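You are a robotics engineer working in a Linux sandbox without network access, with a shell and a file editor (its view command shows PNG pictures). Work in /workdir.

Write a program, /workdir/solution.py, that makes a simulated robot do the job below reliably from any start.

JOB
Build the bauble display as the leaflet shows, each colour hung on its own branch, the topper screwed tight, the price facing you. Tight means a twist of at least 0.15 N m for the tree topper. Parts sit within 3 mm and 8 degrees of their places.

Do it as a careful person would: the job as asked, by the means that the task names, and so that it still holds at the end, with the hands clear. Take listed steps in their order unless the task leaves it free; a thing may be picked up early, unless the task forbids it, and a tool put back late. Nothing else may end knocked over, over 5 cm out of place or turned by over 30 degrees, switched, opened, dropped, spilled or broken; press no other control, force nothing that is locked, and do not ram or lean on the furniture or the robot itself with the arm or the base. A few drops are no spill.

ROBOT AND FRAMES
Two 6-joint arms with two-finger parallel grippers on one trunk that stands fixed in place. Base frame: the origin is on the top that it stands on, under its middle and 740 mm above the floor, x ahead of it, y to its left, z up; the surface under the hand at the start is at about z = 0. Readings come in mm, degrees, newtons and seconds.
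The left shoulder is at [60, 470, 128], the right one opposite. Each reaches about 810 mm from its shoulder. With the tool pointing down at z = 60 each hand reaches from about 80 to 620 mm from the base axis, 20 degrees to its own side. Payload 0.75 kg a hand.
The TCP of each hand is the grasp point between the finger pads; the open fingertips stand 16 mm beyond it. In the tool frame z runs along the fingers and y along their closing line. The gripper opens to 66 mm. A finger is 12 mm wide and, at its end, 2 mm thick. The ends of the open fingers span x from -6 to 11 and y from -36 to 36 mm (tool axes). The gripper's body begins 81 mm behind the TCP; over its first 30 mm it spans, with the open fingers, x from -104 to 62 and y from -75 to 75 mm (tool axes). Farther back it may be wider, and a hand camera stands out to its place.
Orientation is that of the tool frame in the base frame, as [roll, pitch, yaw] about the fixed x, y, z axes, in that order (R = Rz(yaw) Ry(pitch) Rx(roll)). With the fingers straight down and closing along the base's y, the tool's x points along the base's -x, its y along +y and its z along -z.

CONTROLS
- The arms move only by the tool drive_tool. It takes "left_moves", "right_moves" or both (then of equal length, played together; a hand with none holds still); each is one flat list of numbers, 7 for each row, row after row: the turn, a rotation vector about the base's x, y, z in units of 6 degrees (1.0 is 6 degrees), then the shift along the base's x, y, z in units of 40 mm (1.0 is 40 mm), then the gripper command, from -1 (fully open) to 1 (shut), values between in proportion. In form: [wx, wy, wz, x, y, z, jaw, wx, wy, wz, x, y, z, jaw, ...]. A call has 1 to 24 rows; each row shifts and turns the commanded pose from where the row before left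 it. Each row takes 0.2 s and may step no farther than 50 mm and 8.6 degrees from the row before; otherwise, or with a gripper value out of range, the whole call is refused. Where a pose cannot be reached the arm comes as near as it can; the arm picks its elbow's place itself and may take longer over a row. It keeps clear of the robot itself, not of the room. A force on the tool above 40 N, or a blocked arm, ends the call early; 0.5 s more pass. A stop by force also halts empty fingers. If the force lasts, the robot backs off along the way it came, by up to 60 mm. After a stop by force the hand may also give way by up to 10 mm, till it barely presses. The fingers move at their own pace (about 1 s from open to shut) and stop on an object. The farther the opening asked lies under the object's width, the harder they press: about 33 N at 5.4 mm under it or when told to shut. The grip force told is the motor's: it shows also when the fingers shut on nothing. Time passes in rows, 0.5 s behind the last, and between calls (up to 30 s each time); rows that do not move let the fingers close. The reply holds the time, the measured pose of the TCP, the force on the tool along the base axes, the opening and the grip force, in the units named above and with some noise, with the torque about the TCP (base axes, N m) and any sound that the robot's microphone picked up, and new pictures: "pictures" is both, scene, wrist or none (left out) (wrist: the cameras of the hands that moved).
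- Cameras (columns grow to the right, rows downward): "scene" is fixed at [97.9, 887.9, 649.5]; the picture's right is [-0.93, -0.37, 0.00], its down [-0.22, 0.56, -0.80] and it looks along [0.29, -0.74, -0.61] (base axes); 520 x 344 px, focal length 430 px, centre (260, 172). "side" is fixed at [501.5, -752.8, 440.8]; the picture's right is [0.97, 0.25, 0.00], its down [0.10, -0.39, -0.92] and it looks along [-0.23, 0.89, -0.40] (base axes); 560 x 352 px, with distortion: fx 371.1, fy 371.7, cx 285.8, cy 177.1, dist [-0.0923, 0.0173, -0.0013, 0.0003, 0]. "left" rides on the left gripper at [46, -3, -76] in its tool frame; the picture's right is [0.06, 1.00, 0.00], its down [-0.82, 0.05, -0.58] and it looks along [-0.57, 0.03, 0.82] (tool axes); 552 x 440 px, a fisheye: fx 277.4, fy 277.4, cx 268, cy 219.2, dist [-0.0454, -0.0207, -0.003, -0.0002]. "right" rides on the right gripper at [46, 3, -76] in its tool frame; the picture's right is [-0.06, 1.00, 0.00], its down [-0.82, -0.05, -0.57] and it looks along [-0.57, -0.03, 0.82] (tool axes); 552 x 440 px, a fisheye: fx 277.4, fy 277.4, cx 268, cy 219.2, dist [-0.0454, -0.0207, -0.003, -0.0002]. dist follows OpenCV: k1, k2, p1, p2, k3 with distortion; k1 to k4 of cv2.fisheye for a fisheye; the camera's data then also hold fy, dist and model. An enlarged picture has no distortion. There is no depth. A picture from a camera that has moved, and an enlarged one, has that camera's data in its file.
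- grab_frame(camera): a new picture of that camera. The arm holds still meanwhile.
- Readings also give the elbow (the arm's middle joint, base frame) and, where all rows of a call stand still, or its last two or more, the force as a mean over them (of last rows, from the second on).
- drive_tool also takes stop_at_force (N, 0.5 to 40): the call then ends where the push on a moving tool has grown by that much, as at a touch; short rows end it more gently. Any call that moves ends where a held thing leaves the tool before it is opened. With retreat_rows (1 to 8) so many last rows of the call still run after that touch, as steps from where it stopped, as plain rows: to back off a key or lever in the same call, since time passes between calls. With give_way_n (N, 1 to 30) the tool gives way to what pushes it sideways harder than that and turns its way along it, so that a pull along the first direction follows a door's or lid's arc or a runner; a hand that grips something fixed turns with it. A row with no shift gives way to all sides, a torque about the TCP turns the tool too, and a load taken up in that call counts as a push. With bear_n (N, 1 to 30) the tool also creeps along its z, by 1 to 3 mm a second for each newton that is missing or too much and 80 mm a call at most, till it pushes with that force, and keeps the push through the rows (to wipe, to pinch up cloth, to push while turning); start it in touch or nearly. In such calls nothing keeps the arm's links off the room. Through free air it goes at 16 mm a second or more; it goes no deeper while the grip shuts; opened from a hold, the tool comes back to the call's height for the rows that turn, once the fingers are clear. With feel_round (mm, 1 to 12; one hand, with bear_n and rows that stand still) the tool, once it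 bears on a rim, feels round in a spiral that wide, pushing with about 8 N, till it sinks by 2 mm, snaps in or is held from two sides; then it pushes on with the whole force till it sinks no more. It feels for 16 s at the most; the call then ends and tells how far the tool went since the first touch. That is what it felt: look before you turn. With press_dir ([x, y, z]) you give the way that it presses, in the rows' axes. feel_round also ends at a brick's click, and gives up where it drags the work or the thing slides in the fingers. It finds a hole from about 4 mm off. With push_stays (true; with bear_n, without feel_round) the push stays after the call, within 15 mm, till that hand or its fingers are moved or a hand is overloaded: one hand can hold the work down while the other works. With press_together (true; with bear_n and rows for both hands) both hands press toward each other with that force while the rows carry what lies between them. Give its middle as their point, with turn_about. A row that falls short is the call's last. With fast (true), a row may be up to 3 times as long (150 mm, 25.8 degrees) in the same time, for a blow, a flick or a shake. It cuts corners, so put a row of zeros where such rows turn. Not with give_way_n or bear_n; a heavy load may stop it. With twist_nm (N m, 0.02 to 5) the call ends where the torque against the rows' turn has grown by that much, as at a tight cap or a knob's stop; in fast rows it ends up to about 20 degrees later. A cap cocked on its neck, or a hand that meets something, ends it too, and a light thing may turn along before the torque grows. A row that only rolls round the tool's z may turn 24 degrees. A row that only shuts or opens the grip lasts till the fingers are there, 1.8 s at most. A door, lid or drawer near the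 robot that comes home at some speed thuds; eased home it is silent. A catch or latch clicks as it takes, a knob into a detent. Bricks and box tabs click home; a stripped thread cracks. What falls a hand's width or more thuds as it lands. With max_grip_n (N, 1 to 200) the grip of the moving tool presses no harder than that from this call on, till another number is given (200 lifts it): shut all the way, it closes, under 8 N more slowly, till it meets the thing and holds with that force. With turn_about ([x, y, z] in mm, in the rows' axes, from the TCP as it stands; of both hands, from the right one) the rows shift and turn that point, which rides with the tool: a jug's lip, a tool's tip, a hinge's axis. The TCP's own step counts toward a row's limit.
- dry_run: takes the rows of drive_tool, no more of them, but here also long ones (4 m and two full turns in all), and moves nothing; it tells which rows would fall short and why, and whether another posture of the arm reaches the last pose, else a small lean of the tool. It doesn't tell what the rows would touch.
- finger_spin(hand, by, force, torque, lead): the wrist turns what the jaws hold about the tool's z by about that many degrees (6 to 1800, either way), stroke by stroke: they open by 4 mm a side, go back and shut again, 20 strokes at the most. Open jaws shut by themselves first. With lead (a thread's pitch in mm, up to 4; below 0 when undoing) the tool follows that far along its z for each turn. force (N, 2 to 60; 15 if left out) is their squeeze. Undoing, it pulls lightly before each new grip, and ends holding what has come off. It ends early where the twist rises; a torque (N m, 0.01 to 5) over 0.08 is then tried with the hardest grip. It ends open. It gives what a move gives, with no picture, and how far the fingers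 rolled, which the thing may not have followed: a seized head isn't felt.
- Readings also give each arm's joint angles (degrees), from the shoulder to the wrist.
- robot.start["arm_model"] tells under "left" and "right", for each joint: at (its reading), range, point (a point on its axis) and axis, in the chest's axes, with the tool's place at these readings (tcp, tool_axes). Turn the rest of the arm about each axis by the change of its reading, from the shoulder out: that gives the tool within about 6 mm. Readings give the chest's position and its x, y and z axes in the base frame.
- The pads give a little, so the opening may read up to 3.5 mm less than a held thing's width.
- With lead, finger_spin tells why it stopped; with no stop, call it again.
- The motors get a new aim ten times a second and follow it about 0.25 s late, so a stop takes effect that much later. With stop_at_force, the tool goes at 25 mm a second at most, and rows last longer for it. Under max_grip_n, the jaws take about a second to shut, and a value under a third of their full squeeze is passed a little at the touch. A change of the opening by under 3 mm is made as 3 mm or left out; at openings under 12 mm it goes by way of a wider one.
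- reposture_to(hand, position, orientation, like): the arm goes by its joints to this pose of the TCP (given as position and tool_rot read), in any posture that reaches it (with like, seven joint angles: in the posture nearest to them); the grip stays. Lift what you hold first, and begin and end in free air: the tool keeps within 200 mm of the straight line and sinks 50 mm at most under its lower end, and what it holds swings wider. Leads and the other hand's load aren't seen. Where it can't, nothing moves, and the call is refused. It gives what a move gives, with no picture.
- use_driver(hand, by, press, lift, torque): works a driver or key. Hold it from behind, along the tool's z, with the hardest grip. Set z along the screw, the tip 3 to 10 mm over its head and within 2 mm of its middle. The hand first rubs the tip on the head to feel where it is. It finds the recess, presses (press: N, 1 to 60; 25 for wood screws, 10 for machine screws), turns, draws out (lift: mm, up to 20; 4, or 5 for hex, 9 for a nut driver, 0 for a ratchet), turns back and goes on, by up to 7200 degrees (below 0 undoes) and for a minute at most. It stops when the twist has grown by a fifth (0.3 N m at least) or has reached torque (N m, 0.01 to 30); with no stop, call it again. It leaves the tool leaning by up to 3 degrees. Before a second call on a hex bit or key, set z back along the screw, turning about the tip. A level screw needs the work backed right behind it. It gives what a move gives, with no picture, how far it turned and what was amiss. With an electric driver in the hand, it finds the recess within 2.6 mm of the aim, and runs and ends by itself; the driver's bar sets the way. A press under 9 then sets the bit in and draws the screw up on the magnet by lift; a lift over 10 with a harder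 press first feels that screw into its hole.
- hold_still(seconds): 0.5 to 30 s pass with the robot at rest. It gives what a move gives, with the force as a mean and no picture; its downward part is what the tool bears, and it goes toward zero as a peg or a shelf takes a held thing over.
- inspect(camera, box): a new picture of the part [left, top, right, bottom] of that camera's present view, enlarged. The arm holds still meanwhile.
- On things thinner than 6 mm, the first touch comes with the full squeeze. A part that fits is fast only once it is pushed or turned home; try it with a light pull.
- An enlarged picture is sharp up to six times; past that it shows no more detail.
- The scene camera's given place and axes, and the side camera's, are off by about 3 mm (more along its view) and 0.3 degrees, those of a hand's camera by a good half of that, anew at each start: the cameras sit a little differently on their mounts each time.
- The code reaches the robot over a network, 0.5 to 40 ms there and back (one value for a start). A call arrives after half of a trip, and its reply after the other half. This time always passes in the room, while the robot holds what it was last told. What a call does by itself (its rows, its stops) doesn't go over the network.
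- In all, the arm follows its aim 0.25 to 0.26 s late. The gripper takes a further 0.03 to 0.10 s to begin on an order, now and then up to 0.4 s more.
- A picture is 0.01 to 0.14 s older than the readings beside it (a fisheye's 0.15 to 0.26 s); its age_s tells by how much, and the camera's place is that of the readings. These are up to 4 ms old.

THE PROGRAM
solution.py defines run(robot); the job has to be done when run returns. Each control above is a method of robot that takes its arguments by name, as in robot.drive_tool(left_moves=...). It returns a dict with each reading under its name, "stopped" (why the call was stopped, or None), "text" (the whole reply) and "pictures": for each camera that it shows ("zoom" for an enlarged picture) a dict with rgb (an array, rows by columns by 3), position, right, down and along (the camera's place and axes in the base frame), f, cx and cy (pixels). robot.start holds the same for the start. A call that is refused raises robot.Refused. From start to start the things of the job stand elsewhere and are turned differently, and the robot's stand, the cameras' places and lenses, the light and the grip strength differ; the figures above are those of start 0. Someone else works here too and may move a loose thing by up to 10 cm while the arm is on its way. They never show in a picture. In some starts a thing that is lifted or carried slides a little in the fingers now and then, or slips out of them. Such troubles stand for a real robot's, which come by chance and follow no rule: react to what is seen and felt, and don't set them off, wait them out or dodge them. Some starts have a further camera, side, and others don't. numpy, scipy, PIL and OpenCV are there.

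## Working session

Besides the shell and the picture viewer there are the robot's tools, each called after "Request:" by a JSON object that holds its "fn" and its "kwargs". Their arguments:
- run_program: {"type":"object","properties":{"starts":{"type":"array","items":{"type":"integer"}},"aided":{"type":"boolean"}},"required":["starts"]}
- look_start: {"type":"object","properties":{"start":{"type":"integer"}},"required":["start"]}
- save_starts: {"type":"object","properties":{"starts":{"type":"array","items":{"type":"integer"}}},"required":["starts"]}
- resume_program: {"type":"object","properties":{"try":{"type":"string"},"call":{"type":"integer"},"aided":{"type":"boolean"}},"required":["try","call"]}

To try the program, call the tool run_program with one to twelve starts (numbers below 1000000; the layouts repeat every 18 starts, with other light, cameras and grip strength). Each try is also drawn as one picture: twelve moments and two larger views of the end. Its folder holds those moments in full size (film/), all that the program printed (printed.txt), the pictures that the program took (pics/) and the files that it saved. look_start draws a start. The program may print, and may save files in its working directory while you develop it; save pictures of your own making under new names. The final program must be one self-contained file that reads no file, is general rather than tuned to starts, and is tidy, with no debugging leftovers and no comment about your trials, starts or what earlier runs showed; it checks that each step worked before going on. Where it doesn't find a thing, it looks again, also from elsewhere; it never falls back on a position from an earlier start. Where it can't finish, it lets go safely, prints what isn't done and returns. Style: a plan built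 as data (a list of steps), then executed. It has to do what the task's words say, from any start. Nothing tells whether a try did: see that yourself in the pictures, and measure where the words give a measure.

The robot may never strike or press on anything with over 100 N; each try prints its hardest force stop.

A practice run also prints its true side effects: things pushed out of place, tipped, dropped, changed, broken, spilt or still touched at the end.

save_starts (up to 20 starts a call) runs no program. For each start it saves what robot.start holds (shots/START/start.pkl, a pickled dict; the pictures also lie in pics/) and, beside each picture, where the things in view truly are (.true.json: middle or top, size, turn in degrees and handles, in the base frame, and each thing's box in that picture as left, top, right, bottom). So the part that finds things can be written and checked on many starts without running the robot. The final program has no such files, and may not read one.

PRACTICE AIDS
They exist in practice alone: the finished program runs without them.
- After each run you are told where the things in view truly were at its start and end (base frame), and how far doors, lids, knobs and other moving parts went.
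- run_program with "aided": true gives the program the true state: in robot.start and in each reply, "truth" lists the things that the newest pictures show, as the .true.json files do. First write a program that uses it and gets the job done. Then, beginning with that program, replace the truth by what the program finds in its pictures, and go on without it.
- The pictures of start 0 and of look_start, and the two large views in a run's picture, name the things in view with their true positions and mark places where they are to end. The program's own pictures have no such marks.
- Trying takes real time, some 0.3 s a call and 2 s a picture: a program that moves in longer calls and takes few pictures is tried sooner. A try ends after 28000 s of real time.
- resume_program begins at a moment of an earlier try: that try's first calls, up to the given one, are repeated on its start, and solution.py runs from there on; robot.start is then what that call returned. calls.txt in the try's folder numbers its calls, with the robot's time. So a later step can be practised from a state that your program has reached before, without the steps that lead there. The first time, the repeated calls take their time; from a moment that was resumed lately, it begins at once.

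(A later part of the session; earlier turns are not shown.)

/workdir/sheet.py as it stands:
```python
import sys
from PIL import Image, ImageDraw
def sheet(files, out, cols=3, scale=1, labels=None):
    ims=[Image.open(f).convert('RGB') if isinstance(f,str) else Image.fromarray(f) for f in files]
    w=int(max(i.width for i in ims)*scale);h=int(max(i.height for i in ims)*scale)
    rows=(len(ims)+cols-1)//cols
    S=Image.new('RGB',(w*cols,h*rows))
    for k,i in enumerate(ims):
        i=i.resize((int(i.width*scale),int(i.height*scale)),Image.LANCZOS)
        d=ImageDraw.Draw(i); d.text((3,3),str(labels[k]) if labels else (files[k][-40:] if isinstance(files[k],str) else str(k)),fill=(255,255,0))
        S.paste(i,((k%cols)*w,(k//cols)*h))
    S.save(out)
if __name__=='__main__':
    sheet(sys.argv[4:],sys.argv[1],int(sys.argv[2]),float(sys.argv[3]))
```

Request:
{"fn": "run_program", "kwargs": {"starts": [7002,7113,7223,7333,7444,7559,7651,7762,7874,7986,8096,8206]}}

```text
start 7002: the program ran to its end; ended at 1737 s after 1223 calls; force stops 0; side effects: none; picture: runs/054_start7002/film.png
truly, at the start (base frame, mm): marble base middle [373.0, 154.0, 141.0], turned -82.0 degrees; long sleeve middle [444.0, -2.0, 38.0], turned -101.0 degrees; longest branch middle [346.0, -242.0, 7.0], turned 13.0 degrees; hooked bauble middle [256.0, 486.0, 47.0], turned -98.0 degrees; hooked bauble middle [307.0, 418.0, 47.0], turned -98.0 degrees; hooked bauble middle [299.0, 359.0, 47.0], turned -98.0 degrees; hooked bauble middle [434.0, 462.0, 47.0], turned -98.0 degrees; short sleeve middle [158.0, 228.0, 18.0], turned -79.0 degrees; long branch middle [376.0, -155.0, 7.0], turned -4.0 degrees; hooked bauble middle [240.0, 367.0, 47.0], turned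 -98.0 degrees; hooked bauble middle [375.0, 470.0, 47.0], turned -98.0 degrees; short sleeve middle [355.0, 278.0, 18.0], turned -93.0 degrees; short branch middle [357.0, -102.0, 7.0], turned -1.0 degrees; hooked bauble middle [315.0, 478.0, 47.0], turned -98.0 degrees; hooked bauble middle [359.0, 351.0, 47.0], turned -98.0 degrees; short sleeve middle [401.0, 270.0, 18.0], turned -54.0 degrees
truly, at the end (base frame, mm): marble base middle [372.0, 153.0, 141.0], turned -82.0 degrees; long sleeve middle [372.0, 153.0, 68.0], turned -98.0 degrees; longest branch middle [372.0, 153.0, 112.0], turned 98.0 degrees; hooked bauble middle [364.0, 217.0, 78.0], turned 6.0 degrees; hooked bauble middle [381.0, 88.0, 78.0], turned 10.0 degrees; hooked bauble middle [356.0, 274.0, 78.0], turned 8.0 degrees; hooked bauble middle [388.0, 32.0, 78.0], turned 8.0 degrees; short sleeve middle [372.0, 153.0, 137.0], turned 22.0 degrees; long branch middle [372.0, 153.0, 162.0], turned -172.0 degrees; hooked bauble middle [469.0, 167.0, 128.0], turned -82.0 degrees; hooked bauble middle [275.0, 138.0, 128.0], turned -81.0 degrees; short sleeve middle [372.0, 153.0, 187.0], turned -167.0 degrees; short branch middle [372.0, 153.0, 212.0], turned -83.0 degrees; hooked bauble middle [381.0, 79.0, 178.0], turned 7.0 degrees; hooked bauble middle [364.0, 226.0, 178.0], turned 7.0 degrees; short sleeve middle [372.0, 153.0, 237.0], turned 44.0 degrees

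start 7113: the program ran to its end; ended at 1861 s after 1307 calls; force stops 0; side effects: none; picture: runs/054_start7113/film.png
truly, at the start (base frame, mm): marble base middle [390.0, 156.0, 141.0], turned -105.0 degrees; long sleeve middle [487.0, 25.0, 38.0], turned -75.0 degrees; longest branch middle [263.0, -239.0, 7.0], turned 15.0 degrees; hooked bauble middle [291.0, 451.0, 47.0], turned -91.0 degrees; hooked bauble middle [349.0, 390.0, 47.0], turned -91.0 degrees; hooked bauble middle [348.0, 330.0, 47.0], turned -91.0 degrees; hooked bauble middle [470.0, 447.0, 47.0], turned -91.0 degrees; short sleeve middle [237.0, 267.0, 18.0], turned -97.0 degrees; long branch middle [361.0, -159.0, 7.0], turned -1.0 degrees; hooked bauble middle [288.0, 331.0, 47.0], turned -91.0 degrees; hooked bauble middle [410.0, 448.0, 47.0], turned -91.0 degrees; short sleeve middle [206.0, 174.0, 18.0], turned -73.0 degrees; short branch middle [315.0, -104.0, 7.0], turned -3.0 degrees; hooked bauble middle [351.0, 450.0, 47.0], turned -91.0 degrees; hooked bauble middle [408.0, 328.0, 47.0], turned -91.0 degrees; short sleeve middle [275.0, 208.0, 18.0], turned -81.0 degrees
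truly, at the end (base frame, mm): marble base middle [379.0, 146.0, 141.0], turned -94.0 degrees; long sleeve middle [379.0, 146.0, 68.0], turned -169.0 degrees; longest branch middle [379.0, 146.0, 112.0], turned 90.0 degrees; hooked bauble middle [379.0, 211.0, 78.0], turned -3.0 degrees; hooked bauble middle [379.0, 81.0, 78.0], turned 3.0 degrees; hooked bauble middle [379.0, 268.0, 78.0], turned 0.0 degrees; hooked bauble middle [379.0, 23.0, 78.0], turned 0.0 degrees; short sleeve middle [379.0, 146.0, 137.0], turned 103.0 degrees; long branch middle [379.0, 146.0, 162.0], turned 177.0 degrees; hooked bauble middle [281.0, 151.0, 128.0], turned -93.0 degrees; hooked bauble middle [478.0, 140.0, 128.0], turned -93.0 degrees; short sleeve middle [379.0, 146.0, 187.0], turned -112.0 degrees; short branch middle [379.0, 146.0, 212.0], turned -96.0 degrees; hooked bauble middle [387.0, 220.0, 178.0], turned -6.0 degrees; hooked bauble middle [371.0, 73.0, 178.0], turned -6.0 degrees; short sleeve middle [379.0, 146.0, 237.0], turned -146.0 degrees
slide on the first short sleeve: a place is out of the left hand's reach

start 7223: the program ran to its end; ended at 1840 s after 1291 calls; force stops 0; side effects: none; picture: runs/054_start7223/film.png
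truly, at the start (base frame, mm): marble base middle [382.0, 138.0, 141.0], turned -85.0 degrees; long sleeve middle [379.0, 25.0, 38.0], turned -63.0 degrees; longest branch middle [291.0, -253.0, 7.0], turned 12.0 degrees; hooked bauble middle [254.0, 455.0, 47.0], turned -89.0 degrees; hooked bauble middle [316.0, 397.0, 47.0], turned -89.0 degrees; hooked bauble middle [317.0, 337.0, 47.0], turned -89.0 degrees; hooked bauble middle [434.0, 460.0, 47.0], turned -89.0 degrees; short sleeve middle [165.0, 170.0, 18.0], turned -74.0 degrees; long branch middle [297.0, -165.0, 7.0], turned -7.0 degrees; hooked bauble middle [257.0, 335.0, 47.0], turned -89.0 degrees; hooked bauble middle [374.0, 458.0, 47.0], turned -89.0 degrees; short sleeve middle [257.0, 269.0, 18.0], turned -110.0 degrees; short branch middle [389.0, -106.0, 7.0], turned 0.0 degrees; hooked bauble middle [314.0, 457.0, 47.0], turned -89.0 degrees; hooked bauble middle [377.0, 338.0, 47.0], turned -89.0 degrees; short sleeve middle [342.0, 247.0, 18.0], turned -82.0 degrees
truly, at the end (base frame, mm): marble base middle [384.0, 139.0, 141.0], turned -88.0 degrees; long sleeve middle [385.0, 140.0, 68.0], turned -70.0 degrees; longest branch middle [385.0, 140.0, 112.0], turned -87.0 degrees; hooked bauble middle [388.0, 74.0, 78.0], turned 3.0 degrees; hooked bauble middle [382.0, 204.0, 78.0], turned -177.0 degrees; hooked bauble middle [390.0, 18.0, 78.0], turned 3.0 degrees; hooked bauble middle [379.0, 261.0, 78.0], turned 3.0 degrees; short sleeve middle [384.0, 139.0, 187.0], turned -114.0 degrees; long branch middle [384.0, 140.0, 162.0], turned -179.0 degrees; hooked bauble middle [482.0, 142.0, 128.0], turned -89.0 degrees; hooked bauble middle [287.0, 137.0, 128.0], turned -89.0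 degrees; short sleeve middle [385.0, 140.0, 137.0], turned 79.0 degrees; short branch middle [384.0, 139.0, 212.0], turned 90.0 degrees; hooked bauble middle [384.0, 213.0, 178.0], turned 1.0 degrees; hooked bauble middle [385.0, 65.0, 178.0], turned 1.0 degrees; short sleeve middle [385.0, 140.0, 237.0], turned -138.0 degrees

start 7333: the program ran to its end; ended at 1831 s after 1293 calls; force stops 0; side effects: none; picture: runs/054_start7333/film.png
truly, at the start (base frame, mm): marble base middle [366.0, 107.0, 141.0], turned -83.0 degrees; long sleeve middle [471.0, 45.0, 38.0], turned -118.0 degrees; longest branch middle [288.0, -220.0, 7.0], turned 3.0 degrees; hooked bauble middle [267.0, 468.0, 47.0], turned -91.0 degrees; hooked bauble middle [326.0, 407.0, 47.0], turned -91.0 degrees; hooked bauble middle [325.0, 347.0, 47.0], turned -91.0 degrees; hooked bauble middle [447.0, 465.0, 47.0], turned -91.0 degrees; short sleeve middle [371.0, 212.0, 18.0], turned -80.0 degrees; long branch middle [345.0, -169.0, 7.0], turned 2.0 degrees; hooked bauble middle [265.0, 348.0, 47.0], turned -91.0 degrees; hooked bauble middle [387.0, 466.0, 47.0], turned -91.0 degrees; short sleeve middle [246.0, 165.0, 18.0], turned -61.0 degrees; short branch middle [341.0, -111.0, 7.0], turned 3.0 degrees; hooked bauble middle [327.0, 467.0, 47.0], turned -91.0 degrees; hooked bauble middle [385.0, 346.0, 47.0], turned -91.0 degrees; short sleeve middle [193.0, 140.0, 18.0], turned -119.0 degrees
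truly, at the end (base frame, mm): marble base middle [367.0, 109.0, 141.0], turned -87.0 degrees; long sleeve middle [367.0, 109.0, 68.0], turned -119.0 degrees; longest branch middle [366.0, 109.0, 112.0], turned 92.0 degrees; hooked bauble middle [364.0, 174.0, 78.0], turned -2.0 degrees; hooked bauble middle [369.0, 44.0, 78.0], turned 2.0 degrees; hooked bauble middle [362.0, 232.0, 78.0], turned 2.0 degrees; hooked bauble middle [371.0, -12.0, 78.0], turned 2.0 degrees; short sleeve middle [367.0, 109.0, 237.0], turned 15.0 degrees; long branch middle [366.0, 109.0, 162.0], turned -176.0 degrees; hooked bauble middle [269.0, 102.0, 127.0], turned -86.0 degrees; hooked bauble middle [465.0, 116.0, 129.0], turned -86.0 degrees; short sleeve middle [366.0, 109.0, 187.0], turned -88.0 degrees; short branch middle [367.0, 109.0, 212.0], turned 92.0 degrees; hooked bauble middle [364.0, 183.0, 178.0], turned 2.0 degrees; hooked bauble middle [370.0, 35.0, 178.0], turned 2.0 degrees; short sleeve middle [366.0, 109.0, 137.0], turned -127.0 degrees

start 7444: the program ran to its end; ended at 1702 s after 1210 calls; force stops 0; side effects: none; picture: runs/054_start7444/film.png
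truly, at the start (base frame, mm): marble base middle [368.0, 155.0, 141.0], turned -84.0 degrees; long sleeve middle [461.0, 52.0, 38.0], turned -96.0 degrees; longest branch middle [341.0, -246.0, 7.0], turned -16.0 degrees; hooked bauble middle [268.0, 483.0, 47.0], turned -89.0 degrees; hooked bauble middle [330.0, 425.0, 47.0], turned -89.0 degrees; hooked bauble middle [331.0, 365.0, 47.0], turned -89.0 degrees; hooked bauble middle [448.0, 487.0, 47.0], turned -89.0 degrees; short sleeve middle [253.0, 151.0, 18.0], turned -88.0 degrees; long branch middle [351.0, -162.0, 7.0], turned -3.0 degrees; hooked bauble middle [271.0, 363.0, 47.0], turned -89.0 degrees; hooked bauble middle [388.0, 486.0, 47.0], turned -89.0 degrees; short sleeve middle [224.0, 246.0, 18.0], turned -87.0 degrees; short branch middle [382.0, -107.0, 7.0], turned -6.0 degrees; hooked bauble middle [328.0, 485.0, 47.0], turned -89.0 degrees; hooked bauble middle [391.0, 366.0, 47.0], turned -89.0 degrees; short sleeve middle [419.0, 286.0, 18.0], turned -66.0 degrees
truly, at the end (base frame, mm): marble base middle [368.0, 154.0, 141.0], turned -84.0 degrees; long sleeve middle [367.0, 155.0, 68.0], turned -86.0 degrees; longest branch middle [368.0, 155.0, 112.0], turned 96.0 degrees; hooked bauble middle [375.0, 90.0, 78.0], turned 8.0 degrees; hooked bauble middle [361.0, 219.0, 78.0], turned -170.0 degrees; hooked bauble middle [381.0, 33.0, 78.0], turned 6.0 degrees; hooked bauble middle [355.0, 276.0, 78.0], turned 6.0 degrees; short sleeve middle [368.0, 155.0, 187.0], turned -81.0 degrees; long branch middle [368.0, 155.0, 162.0], turned -175.0 degrees; hooked bauble middle [270.0, 145.0, 128.0], turned -84.0 degrees; hooked bauble middle [466.0, 164.0, 128.0], turned -84.0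 degrees; short sleeve middle [367.0, 155.0, 137.0], turned -128.0 degrees; short branch middle [368.0, 154.0, 212.0], turned -86.0 degrees; hooked bauble middle [362.0, 228.0, 178.0], turned 4.0 degrees; hooked bauble middle [373.0, 80.0, 178.0], turned 5.0 degrees; short sleeve middle [368.0, 155.0, 237.0], turned 25.0 degrees

start 7559: the program ran to its end; ended at 1707 s after 1225 calls; force stops 0; side effects: none; picture: runs/054_start7559/film.png
truly, at the start (base frame, mm): marble base middle [386.0, 141.0, 141.0], turned -93.0 degrees; long sleeve middle [489.0, 15.0, 38.0], turned -98.0 degrees; longest branch middle [384.0, -253.0, 7.0], turned -8.0 degrees; hooked bauble middle [229.0, 456.0, 47.0], turned -81.0 degrees; hooked bauble middle [298.0, 406.0, 47.0], turned -81.0 degrees; hooked bauble middle [307.0, 347.0, 47.0], turned -81.0 degrees; hooked bauble middle [407.0, 484.0, 47.0], turned -81.0 degrees; short sleeve middle [187.0, 199.0, 18.0], turned -76.0 degrees; long branch middle [297.0, -154.0, 7.0], turned -5.0 degrees; hooked bauble middle [248.0, 337.0, 47.0], turned -81.0 degrees; hooked bauble middle [347.0, 475.0, 47.0], turned -81.0 degrees; short sleeve middle [268.0, 192.0, 18.0], turned -124.0 degrees; short branch middle [354.0, -105.0, 7.0], turned 0.0 degrees; hooked bauble middle [288.0, 465.0, 47.0], turned -81.0 degrees; hooked bauble middle [367.0, 356.0, 47.0], turned -81.0 degrees; short sleeve middle [254.0, 268.0, 18.0], turned -68.0 degrees
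truly, at the end (base frame, mm): marble base middle [386.0, 142.0, 141.0], turned -94.0 degrees; long sleeve middle [386.0, 142.0, 68.0], turned 161.0 degrees; longest branch middle [387.0, 142.0, 112.0], turned -94.0 degrees; hooked bauble middle [391.0, 206.0, 78.0], turned -7.0 degrees; hooked bauble middle [383.0, 76.0, 78.0], turned 0.0 degrees; hooked bauble middle [395.0, 263.0, 78.0], turned -4.0 degrees; hooked bauble middle [380.0, 20.0, 78.0], turned -3.0 degrees; short sleeve middle [386.0, 142.0, 187.0], turned -131.0 degrees; long branch middle [387.0, 142.0, 162.0], turned 176.0 degrees; hooked bauble middle [485.0, 135.0, 128.0], turned -94.0 degrees; hooked bauble middle [289.0, 149.0, 128.0], turned -94.0 degrees; short sleeve middle [387.0, 142.0, 237.0], turned 179.0 degrees; short branch middle [387.0, 142.0, 212.0], turned -96.0 degrees; hooked bauble middle [379.0, 68.0, 178.0], turned -6.0 degrees; hooked bauble middle [394.0, 215.0, 178.0], turned -5.0 degrees; short sleeve middle [387.0, 142.0, 137.0], turned -94.0 degrees

start 7651: the program ran to its end; ended at 1754 s after 1261 calls; force stops 0; side effects: none; picture: runs/054_start7651/film.png
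truly, at the start (base frame, mm): marble base middle [353.0, 125.0, 141.0], turned -95.0 degrees; long sleeve middle [452.0, 103.0, 38.0], turned -83.0 degrees; longest branch middle [301.0, -233.0, 7.0], turned -12.0 degrees; hooked bauble middle [240.0, 464.0, 47.0], turned -93.0 degrees; hooked bauble middle [296.0, 400.0, 47.0], turned -93.0 degrees; hooked bauble middle [293.0, 340.0, 47.0], turned -93.0 degrees; hooked bauble middle [419.0, 453.0, 47.0], turned -93.0 degrees; short sleeve middle [229.0, 150.0, 18.0], turned -89.0 degrees; long branch middle [335.0, -149.0, 7.0], turned 1.0 degrees; hooked bauble middle [233.0, 344.0, 47.0], turned -93.0 degrees; hooked bauble middle [360.0, 457.0, 47.0], turned -93.0 degrees; short sleeve middle [239.0, 205.0, 18.0], turned -96.0 degrees; short branch middle [398.0, -98.0, 7.0], turned 4.0 degrees; hooked bauble middle [300.0, 460.0, 47.0], turned -93.0 degrees; hooked bauble middle [352.0, 337.0, 47.0], turned -93.0 degrees; short sleeve middle [252.0, 250.0, 18.0], turned -108.0 degrees
truly, at the end (base frame, mm): marble base middle [356.0, 126.0, 141.0], turned -97.0 degrees; long sleeve middle [355.0, 126.0, 68.0], turned -79.0 degrees; longest branch middle [356.0, 126.0, 112.0], turned 83.0 degrees; hooked bauble middle [348.0, 61.0, 78.0], turned -3.0 degrees; hooked bauble middle [364.0, 189.0, 78.0], turned -10.0 degrees; hooked bauble middle [341.0, 5.0, 78.0], turned -7.0 degrees; hooked bauble middle [370.0, 246.0, 79.0], turned -7.0 degrees; short sleeve middle [356.0, 126.0, 237.0], turned -59.0 degrees; long branch middle [356.0, 125.0, 162.0], turned 173.0 degrees; hooked bauble middle [259.0, 138.0, 128.0], turned -97.0 degrees; hooked bauble middle [452.0, 113.0, 128.0], turned -97.0 degrees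; short sleeve middle [356.0, 126.0, 187.0], turned -132.0 degrees; short branch middle [356.0, 126.0, 212.0], turned 82.0 degrees; hooked bauble middle [366.0, 198.0, 178.0], turned -8.0 degrees; hooked bauble middle [346.0, 52.0, 178.0], turned -8.0 degrees; short sleeve middle [355.0, 126.0, 137.0], turned -131.0 degrees

start 7762: the program ran to its end; ended at 1719 s after 1257 calls; force stops 0; side effects: none; picture: runs/054_start7762/film.png
truly, at the start (base frame, mm): marble base middle [418.0, 134.0, 141.0], turned -90.0 degrees; long sleeve middle [474.0, -37.0, 38.0], turned -120.0 degrees; longest branch middle [393.0, -240.0, 7.0], turned 2.0 degrees; hooked bauble middle [227.0, 456.0, 47.0], turned -88.0 degrees; hooked bauble middle [289.0, 398.0, 47.0], turned -88.0 degrees; hooked bauble middle [290.0, 338.0, 47.0], turned -88.0 degrees; hooked bauble middle [407.0, 461.0, 47.0], turned -88.0 degrees; short sleeve middle [152.0, 158.0, 18.0], turned -86.0 degrees; long branch middle [354.0, -176.0, 7.0], turned 6.0 degrees; hooked bauble middle [230.0, 336.0, 47.0], turned -88.0 degrees; hooked bauble middle [347.0, 460.0, 47.0], turned -88.0 degrees; short sleeve middle [289.0, 200.0, 18.0], turned -78.0 degrees; short branch middle [378.0, -109.0, 7.0], turned -5.0 degrees; hooked bauble middle [287.0, 458.0, 47.0], turned -88.0 degrees; hooked bauble middle [350.0, 340.0, 47.0], turned -88.0 degrees; short sleeve middle [405.0, 260.0, 18.0], turned -63.0 degrees
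truly, at the end (base frame, mm): marble base middle [420.0, 134.0, 141.0], turned -94.0 degrees; long sleeve middle [420.0, 135.0, 68.0], turned -106.0 degrees; longest branch middle [420.0, 134.0, 112.0], turned -94.0 degrees; hooked bauble middle [415.0, 69.0, 78.0], turned -1.0 degrees; hooked bauble middle [425.0, 200.0, 78.0], turned -4.0 degrees; hooked bauble middle [411.0, 13.0, 78.0], turned -4.0 degrees; hooked bauble middle [429.0, 256.0, 78.0], turned -4.0 degrees; short sleeve middle [420.0, 134.0, 137.0], turned 83.0 degrees; long branch middle [420.0, 134.0, 162.0], turned 176.0 degrees; hooked bauble middle [322.0, 142.0, 128.0], turned -94.0 degrees; hooked bauble middle [519.0, 127.0, 128.0], turned -94.0 degrees; short sleeve middle [420.0, 134.0, 187.0], turned -140.0 degrees; short branch middle [420.0, 134.0, 212.0], turned -95.0 degrees; hooked bauble middle [427.0, 208.0, 178.0], turned -5.0 degrees; hooked bauble middle [413.0, 61.0, 178.0], turned -5.0 degrees; short sleeve middle [420.0, 134.0, 237.0], turned -121.0 degrees

start 7874: the program ran to its end; ended at 1792 s after 1256 calls; force stops 0; side effects: none; picture: runs/054_start7874/film.png
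truly, at the start (base frame, mm): marble base middle [395.0, 146.0, 141.0], turned -78.0 degrees; long sleeve middle [407.0, 14.0, 38.0], turned -68.0 degrees; longest branch middle [397.0, -251.0, 7.0], turned 1.0 degrees; hooked bauble middle [215.0, 469.0, 47.0], turned -93.0 degrees; hooked bauble middle [272.0, 406.0, 47.0], turned -93.0 degrees; hooked bauble middle [269.0, 346.0, 47.0], turned -93.0 degrees; hooked bauble middle [395.0, 460.0, 47.0], turned -93.0 degrees; short sleeve middle [200.0, 204.0, 18.0], turned -116.0 degrees; long branch middle [426.0, -186.0, 7.0], turned 12.0 degrees; hooked bauble middle [209.0, 349.0, 47.0], turned -93.0 degrees; hooked bauble middle [335.0, 463.0, 47.0], turned -93.0 degrees; short sleeve middle [222.0, 252.0, 18.0], turned -74.0 degrees; short branch middle [381.0, -108.0, 7.0], turned 1.0 degrees; hooked bauble middle [275.0, 466.0, 47.0], turned -93.0 degrees; hooked bauble middle [329.0, 343.0, 47.0], turned -93.0 degrees; short sleeve middle [359.0, 263.0, 18.0], turned -60.0 degrees
truly, at the end (base frame, mm): marble base middle [394.0, 145.0, 141.0], turned -80.0 degrees; long sleeve middle [393.0, 145.0, 68.0], turned -125.0 degrees; longest branch middle [393.0, 145.0, 112.0], turned 104.0 degrees; hooked bauble middle [378.0, 208.0, 78.0], turned 11.0 degrees; hooked bauble middle [409.0, 82.0, 78.0], turned 14.0 degrees; hooked bauble middle [365.0, 262.0, 78.0], turned 14.0 degrees; hooked bauble middle [422.0, 25.0, 78.0], turned 14.0 degrees; short sleeve middle [393.0, 145.0, 187.0], turned -97.0 degrees; long branch middle [393.0, 145.0, 162.0], turned -171.0 degrees; hooked bauble middle [296.0, 129.0, 128.0], turned -80.0 degrees; hooked bauble middle [490.0, 161.0, 128.0], turned -80.0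 degrees; short sleeve middle [393.0, 145.0, 137.0], turned -142.0 degrees; short branch middle [393.0, 145.0, 212.0], turned 98.0 degrees; hooked bauble middle [383.0, 218.0, 178.0], turned 8.0 degrees; hooked bauble middle [404.0, 71.0, 178.0], turned 9.0 degrees; short sleeve middle [394.0, 145.0, 237.0], turned -132.0 degrees

start 7986: the program ran to its end; ended at 1762 s after 1238 calls; force stops 0; side effects: none; picture: runs/054_start7986/film.png
truly, at the start (base frame, mm): marble base middle [406.0, 134.0, 141.0], turned -90.0 degrees; long sleeve middle [496.0, -16.0, 38.0], turned -103.0 degrees; longest branch middle [479.0, -240.0, 7.0], turned -6.0 degrees; hooked bauble middle [276.0, 478.0, 47.0], turned -97.0 degrees; hooked bauble middle [328.0, 411.0, 47.0], turned -97.0 degrees; hooked bauble middle [320.0, 351.0, 47.0], turned -97.0 degrees; hooked bauble middle [454.0, 456.0, 47.0], turned -97.0 degrees; short sleeve middle [236.0, 263.0, 18.0], turned -82.0 degrees; long branch middle [426.0, -165.0, 7.0], turned 10.0 degrees; hooked bauble middle [261.0, 359.0, 47.0], turned -97.0 degrees; hooked bauble middle [395.0, 463.0, 47.0], turned -97.0 degrees; short sleeve middle [277.0, 218.0, 18.0], turned -85.0 degrees; short branch middle [403.0, -95.0, 7.0], turned 2.0 degrees; hooked bauble middle [335.0, 470.0, 47.0], turned -97.0 degrees; hooked bauble middle [380.0, 344.0, 47.0], turned -97.0 degrees; short sleeve middle [387.0, 268.0, 18.0], turned -101.0 degrees
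truly, at the end (base frame, mm): marble base middle [407.0, 134.0, 141.0], turned -90.0 degrees; long sleeve middle [407.0, 133.0, 68.0], turned -78.0 degrees; longest branch middle [407.0, 134.0, 112.0], turned 90.0 degrees; hooked bauble middle [407.0, 68.0, 78.0], turned 3.0 degrees; hooked bauble middle [407.0, 198.0, 78.0], turned -4.0 degrees; hooked bauble middle [407.0, 12.0, 78.0], turned 0.0 degrees; hooked bauble middle [407.0, 255.0, 78.0], turned 0.0 degrees; short sleeve middle [406.0, 134.0, 137.0], turned 154.0 degrees; long branch middle [406.0, 133.0, 162.0], turned 180.0 degrees; hooked bauble middle [309.0, 134.0, 128.0], turned -90.0 degrees; hooked bauble middle [505.0, 133.0, 128.0], turned -90.0 degrees; short sleeve middle [407.0, 134.0, 187.0], turned -166.0 degrees; short branch middle [407.0, 133.0, 212.0], turned 88.0 degrees; hooked bauble middle [409.0, 208.0, 178.0], turned -2.0 degrees; hooked bauble middle [405.0, 60.0, 178.0], turned -1.0 degrees; short sleeve middle [406.0, 134.0, 237.0], turned -166.0 degrees

start 8096: the program ran to its end; ended at 1842 s after 1302 calls; force stops 0; side effects: none; picture: runs/054_start8096/film.png
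truly, at the start (base frame, mm): marble base middle [359.0, 119.0, 141.0], turned -90.0 degrees; long sleeve middle [419.0, 18.0, 38.0], turned -65.0 degrees; longest branch middle [439.0, -246.0, 7.0], turned -2.0 degrees; hooked bauble middle [259.0, 470.0, 47.0], turned -87.0 degrees; hooked bauble middle [323.0, 414.0, 47.0], turned -87.0 degrees; hooked bauble middle [326.0, 354.0, 47.0], turned -87.0 degrees; hooked bauble middle [439.0, 481.0, 47.0], turned -87.0 degrees; short sleeve middle [185.0, 202.0, 18.0], turned -129.0 degrees; long branch middle [309.0, -175.0, 7.0], turned 5.0 degrees; hooked bauble middle [267.0, 351.0, 47.0], turned -87.0 degrees; hooked bauble middle [379.0, 478.0, 47.0], turned -87.0 degrees; short sleeve middle [177.0, 125.0, 18.0], turned -90.0 degrees; short branch middle [347.0, -105.0, 7.0], turned 1.0 degrees; hooked bauble middle [319.0, 474.0, 47.0], turned -87.0 degrees; hooked bauble middle [386.0, 358.0, 47.0], turned -87.0 degrees; short sleeve middle [261.0, 257.0, 18.0], turned -127.0 degrees
truly, at the end (base frame, mm): marble base middle [361.0, 120.0, 141.0], turned -92.0 degrees; long sleeve middle [360.0, 119.0, 68.0], turned -164.0 degrees; longest branch middle [360.0, 120.0, 112.0], turned 88.0 degrees; hooked bauble middle [363.0, 185.0, 78.0], turned -4.0 degrees; hooked bauble middle [358.0, 54.0, 78.0], turned 2.0 degrees; hooked bauble middle [365.0, 242.0, 78.0], turned -2.0 degrees; hooked bauble middle [357.0, -2.0, 78.0], turned -1.0 degrees; short sleeve middle [361.0, 120.0, 187.0], turned 106.0 degrees; long branch middle [361.0, 120.0, 162.0], turned -180.0 degrees; hooked bauble middle [263.0, 119.0, 128.0], turned -90.0 degrees; hooked bauble middle [459.0, 121.0, 128.0], turned -90.0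 degrees; short sleeve middle [361.0, 120.0, 237.0], turned -130.0 degrees; short branch middle [361.0, 120.0, 212.0], turned -94.0 degrees; hooked bauble middle [356.0, 46.0, 178.0], turned -3.0 degrees; hooked bauble middle [365.0, 194.0, 178.0], turned -3.0 degrees; short sleeve middle [361.0, 121.0, 137.0], turned 110.0 degrees

start 8206: the program ran to its end; ended at 3882 s after 2747 calls; force stops 1, the hardest at 50 N; side effects: none; picture: runs/054_start8206/film.png
truly, at the start (base frame, mm): marble base middle [375.0, 151.0, 141.0], turned -128.0 degrees; long sleeve middle [446.0, -4.0, 38.0], turned -103.0 degrees; longest branch middle [383.0, -237.0, 7.0], turned -7.0 degrees; hooked bauble middle [228.0, 487.0, 47.0], turned -97.0 degrees; hooked bauble middle [280.0, 420.0, 47.0], turned -97.0 degrees; hooked bauble middle [272.0, 360.0, 47.0], turned -97.0 degrees; hooked bauble middle [407.0, 464.0, 47.0], turned -97.0 degrees; short sleeve middle [224.0, 257.0, 18.0], turned -110.0 degrees; long branch middle [372.0, -169.0, 7.0], turned -5.0 degrees; hooked bauble middle [213.0, 368.0, 47.0], turned -97.0 degrees; hooked bauble middle [347.0, 472.0, 47.0], turned -97.0 degrees; short sleeve middle [360.0, 276.0, 18.0], turned -94.0 degrees; short branch middle [345.0, -109.0, 7.0], turned 1.0 degrees; hooked bauble middle [288.0, 479.0, 47.0], turned -97.0 degrees; hooked bauble middle [332.0, 353.0, 47.0], turned -97.0 degrees; short sleeve middle [216.0, 139.0, 18.0], turned -65.0 degrees
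truly, at the end (base frame, mm): marble base middle [357.0, 145.0, 141.0], turned -134.0 degrees; long sleeve middle [358.0, 145.0, 68.0], turned 129.0 degrees; longest branch middle [357.0, 145.0, 112.0], turned 49.0 degrees; hooked bauble middle [315.0, 96.0, 78.0], turned -38.0 degrees; hooked bauble middle [400.0, 194.0, 78.0], turned -41.0 degrees; hooked bauble middle [279.0, 54.0, 78.0], turned -40.0 degrees; hooked bauble middle [437.0, 237.0, 78.0], turned -41.0 degrees; short sleeve middle [358.0, 145.0, 137.0], turned 141.0 degrees; long branch middle [357.0, 145.0, 162.0], turned 136.0 degrees; hooked bauble middle [203.0, 394.0, 37.0], turned -167.0 degrees; hooked bauble middle [345.0, 487.0, 43.0], turned -27.0 degrees; short sleeve middle [358.0, 145.0, 187.0], turned 170.0 degrees; short branch middle [357.0, 145.0, 212.0], turned 44.0 degrees; hooked bauble middle [285.0, 485.0, 47.0], turned -99.0 degrees; hooked bauble middle [324.0, 357.0, 47.0], turned -100.0 degrees; short sleeve middle [357.0, 146.0, 237.0], turned -120.0 degrees
hang a gold bauble on the long branch, 98 mm from the post: there is no room to take the gold bauble
hang a gold bauble on the long branch, 98 mm from the post: there is no room to take the gold bauble
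hang a gold bauble on the long branch, 98 mm from the post: there is no room to take the gold bauble
hang a gold bauble on the long branch, 98 mm from the post: there is no room to take the gold bauble
hang a gold bauble on the long branch, 98 mm from the post: there is no room to take the gold bauble
hang a gold bauble on the long branch, 98 mm from the post: there is no room to take the gold bauble
Stopped: it has gone wrong too often
Not done: hang a gold bauble on the long branch, 98 mm from the post
Not done: hang a gold bauble on the long branch, 98 mm from the post
Not done: hang a blue bauble on the short branch, 74 mm from the post
Not done: hang a blue bauble on the short branch, 74 mm from the post
Not done: hang a pink bauble on the shortest branch, 50 mm from the post
Not done: hang a pink bauble on the shortest branch, 50 mm from the post
Not done: see that a red bauble still hangs on the longest branch, 65 mm from the post
Not done: see that a red bauble still hangs on the longest branch, 65 mm from the post
Not done: see that a red bauble still hangs on the longest branch, 122 mm from the post
Not done: see that a red bauble still hangs on the longest branch, 122 mm from the post
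Not done: see that a gold bauble still hangs on the long branch, 98 mm from the post
Not done: see that a gold bauble still hangs on the long branch, 98 mm from the post
Not done: see that a blue bauble still hangs on the short branch, 74 mm from the post
Not done: see that a blue bauble still hangs on the short branch, 74 mm from the post
Not done: see that a pink bauble still hangs on the shortest branch, 50 mm from the post
Not done: see that a pink bauble still hangs on the shortest branch, 50 mm from the post
```

View /workdir/runs/054_start8206/film.png

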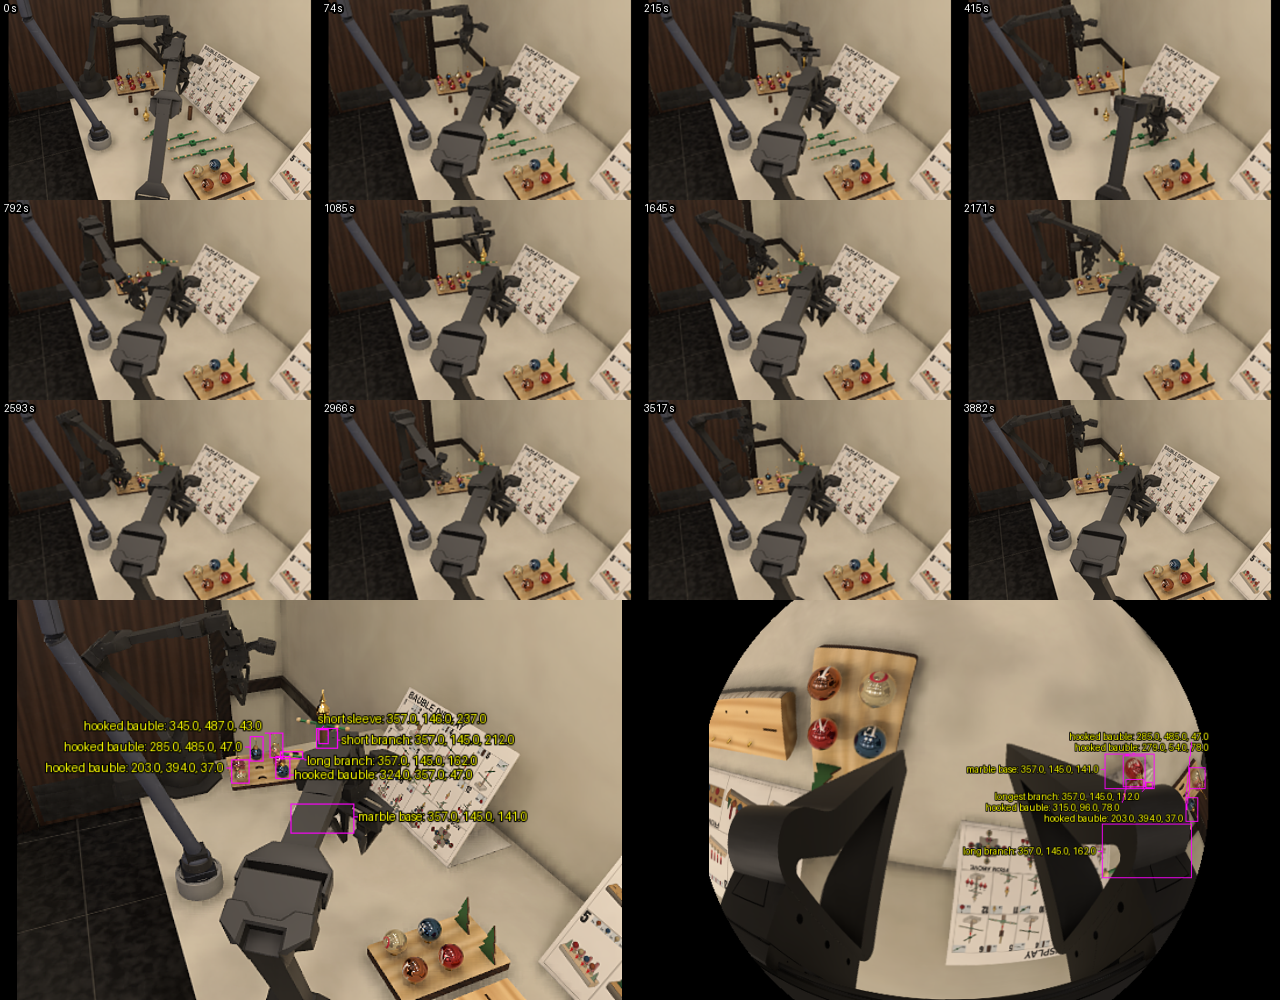

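```bash
cd /workdir && ls runs/054_start8206 && ls runs/054_start8206/pics | wc -l && cat runs/054_start8206/printed.txt | head -8; head -5 runs/054_start8206/calls.txt | cut -c1-250; grep -n -i "stop\|force" runs/054_start8206/calls.txt | cut -c1-200 | head -20; cat pt.py ps.py
```

```text
calls.txt
film
film.png
pics
printed.txt
solution.py
998
hang a gold bauble on the long branch, 98 mm from the post: there is no room to take the gold bauble
hang a gold bauble on the long branch, 98 mm from the post: there is no room to take the gold bauble
hang a gold bauble on the long branch, 98 mm from the post: there is no room to take the gold bauble
hang a gold bauble on the long branch, 98 mm from the post: there is no room to take the gold bauble
hang a gold bauble on the long branch, 98 mm from the post: there is no room to take the gold bauble
hang a gold bauble on the long branch, 98 mm from the post: there is no room to take the gold bauble
Stopped: it has gone wrong too often
Not done: hang a gold bauble on the long branch, 98 mm from the post
1 1.6 s drive_tool
2 1.6 s grab_frame
3 4.4 s drive_tool
4 5.7 s hold_still
5 5.7 s inspect
# pt.py RUN:k ... : the pictures just before the k-th fixed-camera frame
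import sys,glob,os,cv2,numpy as np
from sheet import sheet
N=int(os.environ.get('N',3)); out=[]
for a in sys.argv[1:]:
    run,k=a.split(':'); fs=sorted(glob.glob(f'runs/{run}/pics/*.png'),key=lambda f:int(os.path.basename(f).split('_')[0]))
    ix=[i for i,f in enumerate(fs) if 'zoom' not in f and '/000_' not in f][int(k)]; out+=fs[ix-N:ix]
sheet([cv2.resize(cv2.imread(f)[:,:,::-1].copy(),(552,552)) for f in out],'v/a.png',int(os.environ.get('C',4)),float(os.environ.get('S',0.5)),[f.split('start')[1][:5]+os.path.basename(f)[:-9] for f in out])
# ps.py RUN first count [step]: sheet of the try's own pictures
import sys,glob,os,cv2,numpy as np
from sheet import sheet
run,first,count=sys.argv[1],int(sys.argv[2]),int(sys.argv[3]); step=int(sys.argv[4]) if len(sys.argv)>4 else 1
fs=sorted(glob.glob(f'runs/{run}/pics/*.png'),key=lambda f:int(os.path.basename(f).split('_')[0]))
fs=[f for f in fs if int(os.path.basename(f).split('_')[0])>=first][::step][:count] if first>=0 else fs[first:][::step][:count]
ims=[cv2.resize(np.clip(cv2.imread(f)[:,:,::-1]*1.25,0,255).astype(np.uint8),(552,552)) for f in fs]
sheet(ims,'v/a.png',int(os.environ.get('C',4)),float(os.environ.get('S',0.5)),[os.path.basename(f)[:-4] for f in fs])
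```

```bash
cd /workdir && cat src/k_bauble.py src/y_plan.py src/z_run.py
```

```text
# ---------------------------------------------------------------- the baubles

# Places of the rod in the plane of the hook (toward its opening, up): clear of it, in its mouth, and bearing it.
CLEAR, MOUTH, BORNE = (16, 36), (2, 41), (0, 54.2)
RELEASE, RETREAT, BY_THE_TIPS = 9.0, 18.0, 7.0


def inside(in_hand):
    """The highest place for the rod in a held hook at which it is clear of the fingertips."""
    return -0.8, min(49, (PAD[2] + ROD + 1 - carry(in_hand, (-0.8, 0, 0))[2]) / in_hand[2, 2])


def by_rod(branch, x, facing, rod):
    """The pose of a bauble at x along a branch, its hook turned to some facing, that has the rod at some place in the hook's plane."""
    return branch.place @ upright(x, 0, 0, facing) @ pose((-rod[0] / abs(np.sin(np.radians(facing))), 0, -rod[1]))


def rod_in_hook(branch, x, place):
    """Where the rod crosses the plane of a bauble's hook: how far from x along the branch, and where in that plane."""
    rod = inverse(place) @ branch.place
    along = -rod[1, 3] / rod[1, 0]
    return along - x, carry(rod, (along, 0, 0))[[0, 2]]


def hanging_way(branch, x, facing, in_hand):
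    """The tool's poses that bring a bauble behind the rod from the branch's free end, and those that lead out again."""
    line = np.linspace(np.sign(x) * (branch.kind.end + 20), x, 5)
    return ([by_rod(branch, at, facing, CLEAR) @ inverse(in_hand) for at in line],
            [backed(by_rod(branch, at, facing, inside(in_hand)) @ inverse(in_hand), RETREAT) for at in line[::-1]])


def choose_facing(cell, thing, branch, x, in_hand):
    """The best facing of the hook, after its rating, which is over 1 where the hand has room."""
    arm, rated = cell.left, []
    room, bare = cell.room(arm, [thing]), cell.room(arm, [thing, branch])
    for side, askew in product((90, -90), (0, 4, -4)):
        inward, outward = hanging_way(branch, x, side + askew, in_hand)
        gap = min(arm.spare(inward, room, 2, (thing.body, in_hand)), arm.spare([backed(outward[0], -RETREAT)] + outward, bare, RELEASE))
        rated.append((1 + min(gap + 1, 5) * 2 / (1 + abs(askew) / 4 + strain(arm, inward[0]) / 8) if gap > -20 else -1, side + askew))
    return max(rated)


def find_branch(cell, picture, branch, doubt):
    """Renews the place of a fitted branch from a picture, looking farther off if need be. Tells whether it shows."""
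    for far in (doubt, doubt + 6):
        found = cell.match(picture, branch, branch.place, [far / 2, far / 2, 1.5, 0.3, 1, far / 4], far)
        if found is not None:
            branch.place = found
            return True
    return False


def sight_branch(cell, thing, branch, x, doubt):
    """Renews the poses of a branch and of the held bauble, and tells where the rod crosses the hook."""
    arm = cell.left
    picture = cell.close_up(arm, thing, arm.tool @ thing.in_hand, [carry(branch.place, [(x - 25, 0, 0), (x + 25, 0, 0)])])
    check_grip(cell, arm, picture)
    if not find_branch(cell, picture, branch, doubt):
        raise Trouble("the %s is not where it was" % branch.name)
    note("rod", *rod_in_hook(branch, x, arm.tool @ thing.in_hand))
    return rod_in_hook(branch, x, arm.tool @ thing.in_hand)


def sight_hung(cell, thing, branch, x, facing, doubt):
    """How far a bauble hangs from x along its branch, and how far it is turned from square to it; None where it isn't seen there."""
    picture = cell.close_up(cell.left, thing, by_rod(branch, x, facing, BORNE), [carry(branch.place, [(x - 25, 0, 0), (x + 25, 0, 0)])])
    if not find_branch(cell, picture, branch, doubt):
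        return None
    thing.place = by_rod(branch, x, facing, BORNE)
    found = cell.match(picture, thing, thing.place, play(thing.place, branch.place @ pose((x, 0, ROD)), [4, 0.6, 0.6, 6, 3, 8]), 7)
    if found is not None:
        note("hung", rod_in_hook(branch, x, found)[0], turn_vector(thing.place[:3, :3].T @ found[:3, :3]), facing)
        return rod_in_hook(branch, x, found)[0], wrap(heading((inverse(branch.place) @ found)[:, 0]) - 90, 180)


def centre_hook(cell, thing, branch, x, facing):
    """Sees that a bauble hangs square and midway between its beads; if not, shuts the very tips of the fingers on the top of its hook."""
    arm, facing = cell.left, 90 * np.sign(facing)
    for allowed in (2, 2, 2.4, 2.8):
        seen = sight_hung(cell, thing, branch, x, facing, 3) or sight_hung(cell, thing, branch, x, facing, 8)
        if seen is None:
            raise Trouble("the %s does not hang on the %s" % (thing.name, branch.name))
        astray, askew = seen
        if abs(astray) < allowed and abs(askew) < 3 * allowed:
            return
        note("CENTRE", astray, askew)
        tool = by_rod(branch, x, facing, BORNE) @ arm.grip.tool
        arm.open_to(np.clip(2 * abs(astray) + 6, RELEASE, 16))
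        arm.settle(backed(tool, BY_THE_TIPS), within=1.2)
        arm.close(8)
        arm.open_to(RELEASE)
        arm.move(backed(tool, RETREAT + BY_THE_TIPS), 10)
    raise Trouble("the %s does not hang midway between its beads" % thing.name)


def hang(cell, name, where):
    """Hangs a bauble on a branch, midway between the beads at x."""
    arm, branch, x = cell.left, cell.fitted(where[0]), where[1]
    thing = fetch(cell, name, lambda thing, grip: lean(thing.place) < 20 and choose_facing(cell, thing, branch, x, inverse(grip.tool))[0])
    rating, facing = choose_facing(cell, thing, branch, x, thing.in_hand)
    note("dry", thing.name[:2], round(rating), facing)
    if rating < 0:
        raise BadGrip(arm)
    thing.goal = inverse(cell.base) @ by_rod(branch, x, facing, BORNE)
    arm.travel(hanging_way(branch, x, facing, thing.in_hand)[0][0], cell.room(arm))
    sight_branch(cell, thing, branch, x, 8)
    for tool in hanging_way(branch, x, facing, thing.in_hand)[0][1::3]:
        arm.move(tool)
    sight_branch(cell, thing, branch, x, 3)
    arm.settle(by_rod(branch, x, facing, MOUTH) @ inverse(thing.in_hand))
    for allowed in np.linspace(0.7, 1.7, 6):
        arm.settle(by_rod(branch, x, facing, inside(thing.in_hand)) @ inverse(thing.in_hand))
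        astray, rod = sight_branch(cell, thing, branch, x, 2)
        if abs(astray) < allowed and np.abs(rod - inside(thing.in_hand)).max() < 1.3 + allowed:
            break
    else:
        raise Trouble("the %s's hook does not get over the rod" % name)
    way_out = hanging_way(branch, x, facing, thing.in_hand)[1][-1]
    let_go(arm, by_rod(branch, x, facing, BORNE), RETREAT, RELEASE)
    arm.trace = [way_out]
    centre_hook(cell, thing, branch, x, facing)
    arm.move(way_out)
    arm.trace = []
    cell.seat(thing)


def review(cell, name, where):
    """Goes and sees that a bauble still hangs in its place, and sets it right if not."""
    arm, branch, x = cell.left, cell.fitted(where[0]), where[1]
    hook = carry(branch.place, (x, 0, 0))
    thing = next((thing for thing in cell.things if thing.name == name and thing.seat is not None
                  and np.linalg.norm(carry(thing.place, ARC) - hook) < 25), None)
    if thing is None:
        return hang(cell, name, where)
    facing = 90 * np.sign(heading((inverse(branch.place) @ thing.place)[:, 0]))
    for turned in (15, -15, 35, -35):
        if cell.go_and_see(arm, hook - (0, 0, 20), (170, 200, 240), [heading(-thing.place[:, 0]) + turned], (20, 10, 30), 20, 0.2):
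            seen = sight_hung(cell, thing, branch, x, facing, 8)
            if seen:
                break
    else:
        thing.seat, thing.goal = None, thing.seat
        raise Trouble("the %s is not seen on the %s" % (name, branch.name))
    note("REVIEW", name, x, *seen)
    if abs(seen[0]) > 2.3 or abs(seen[1]) > 7:
        arm.grip, arm.opening = thing.kind.grips[0], RELEASE
        arm.travel(backed(by_rod(branch, x, facing, BORNE) @ arm.grip.tool, RETREAT + BY_THE_TIPS), cell.room(arm))
        centre_hook(cell, thing, branch, x, facing)


# ---------------------------------------------------------------- the plan

Step = namedtuple("Step", "words action part where")

PLAN = [
    Step("stand the price tag in the base, facing the robot", slot_in, "price tag", upright(0, -48, 22)),
    Step("slide on the long sleeve", slide_on, "long sleeve", upright(0, 0, 67.5)),
    Step("slide on the longest branch", slide_on, "longest branch", upright(0, 0, 112)),
    Step("square the base to the robot, if need be", square_up, "longest branch", 26),
    Step("slide on the first short sleeve", slide_on, "short sleeve", upright(0, 0, 137)),
    Step("slide on the long branch, crosswise", slide_on, "long branch", upright(0, 0, 162, 90)),
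    Step("slide on the second short sleeve", slide_on, "short sleeve", upright(0, 0, 187)),
    Step("slide on the short branch", slide_on, "short branch", upright(0, 0, 212)),
    Step("slide on the third short sleeve", slide_on, "short sleeve", upright(0, 0, 237)),
    Step("slide on the shortest branch, crosswise", slide_on, "shortest branch", upright(0, 0, 262, 90)),
    Step("set the topper on the stud", set_on_stud, "topper", upright(0, 0, POST_TOP + 4.5)),
    Step("screw the topper tight", tighten, "topper", upright(0, 0, POST_TOP)),
] + [
    Step(words % (colour, branch, x), action, colour + " bauble", (branch, side * x))
    for words, action in [("hang a %s bauble on the %s, %d mm from the post", hang),
                          ("see that a %s bauble still hangs on the %s, %d mm from the post", review)]
    for colour, branch, x in [("red", "longest branch", 65), ("red", "longest branch", 122), ("gold", "long branch", 98),
                              ("blue", "short branch", 74), ("pink", "shortest branch", 50)]
    for side in (1, -1)
]


def empty_hand(cell, arm):
    if arm.held:
        put_down(cell, arm)


def withdraw(cell):
    """Gets the hands out of close quarters. Tells where each thing that has left a hand did so."""
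    spots = {}
    for arm in (cell.left, cell.right):
        if arm.held and arm.width < arm.pinch / 2:
            spots[arm.held] = arm.tool[:3, 3]
            arm.release(None)
        elif arm.grip and not arm.held:
            arm.open_to(max(arm.opening, arm.grip.opening))
        arm.retrace()
    return spots


def recover(cell, troubles):
    """Brings the hands, and what is known of the things, back in order. Tells whether a part has got to its seat after all."""
    spots, seated = withdraw(cell), False
    empty_hand(cell, cell.right)
    cell.park(cell.right)
    cell.follow_base()
    if cell.left.held and (isinstance(troubles[-1], BadGrip) or len(troubles) > 1 or cell.left.grip not in cell.left.held.kind.grips):
        put_down(cell, cell.left)
    for thing in cell.things:
        if thing.in_hand is None and (thing.lost or thing.goal is not None):
            miss = None if thing.goal is None else cell.miss_of(thing, thing.goal)
            note("MISS", miss)
            if miss is not None and np.linalg.norm(miss[:2]) < 6 and abs(miss[2]) < 3 and np.linalg.norm(miss[3:5]) < 7:
                cell.seat(thing)
                seated = True
            else:
                cell.find_again(thing, cell.left, spots.get(thing, cell.base[:3, 3]))
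    return seated


def carry_out(cell, step):
    """Does a step; where it goes wrong, puts things in order and tries again."""
    troubles = []
    while len(troubles) < 6 and sum(isinstance(error, Lost) for error in troubles) < 2:
        try:
            if not (troubles and recover(cell, troubles)):
                step.action(cell, step.part, step.where)
            return
        except MISHAPS as error:
            troubles.append(error)
            print("%s: %s" % (step.words, error))
            note("TROUBLE", str(error), "" if isinstance(error, Trouble) else traceback.format_exc())
    raise Trouble("it has gone wrong too often")


def get_ready(cell):
    """Calibrates the arms and finds the parts; where that goes wrong, begins again."""
    for _ in range(3):
        try:
            return cell.prepare()
        except MISHAPS as error:
            print("look the table over:", error)
    raise Trouble("the kit cannot be made out")


def stand_clear(cell):
    """Puts down what is still held, and parks the hands."""
    chores = [(withdraw,)] + list(product((empty_hand, Cell.park), (cell.right, cell.left)))
    for chore, *arguments in chores:
        try:
            chore(cell, *arguments)
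        except MISHAPS as error:
            print("stand clear:", error)


def build(cell, steps):
    try:
        get_ready(cell)
        mark(cell, "ready")
        while steps:
            carry_out(cell, steps[0])
            steps.pop(0)
            mark(cell, "s%d" % (len(PLAN) - len(steps)))
    except Exception as error:
        print("Stopped:", error)
        note("STOPPED", traceback.format_exc())
    stand_clear(cell)
    for step in steps:
        print("Not done:", step.words)


def run(robot):
    build(Cell(robot), list(PLAN))
```

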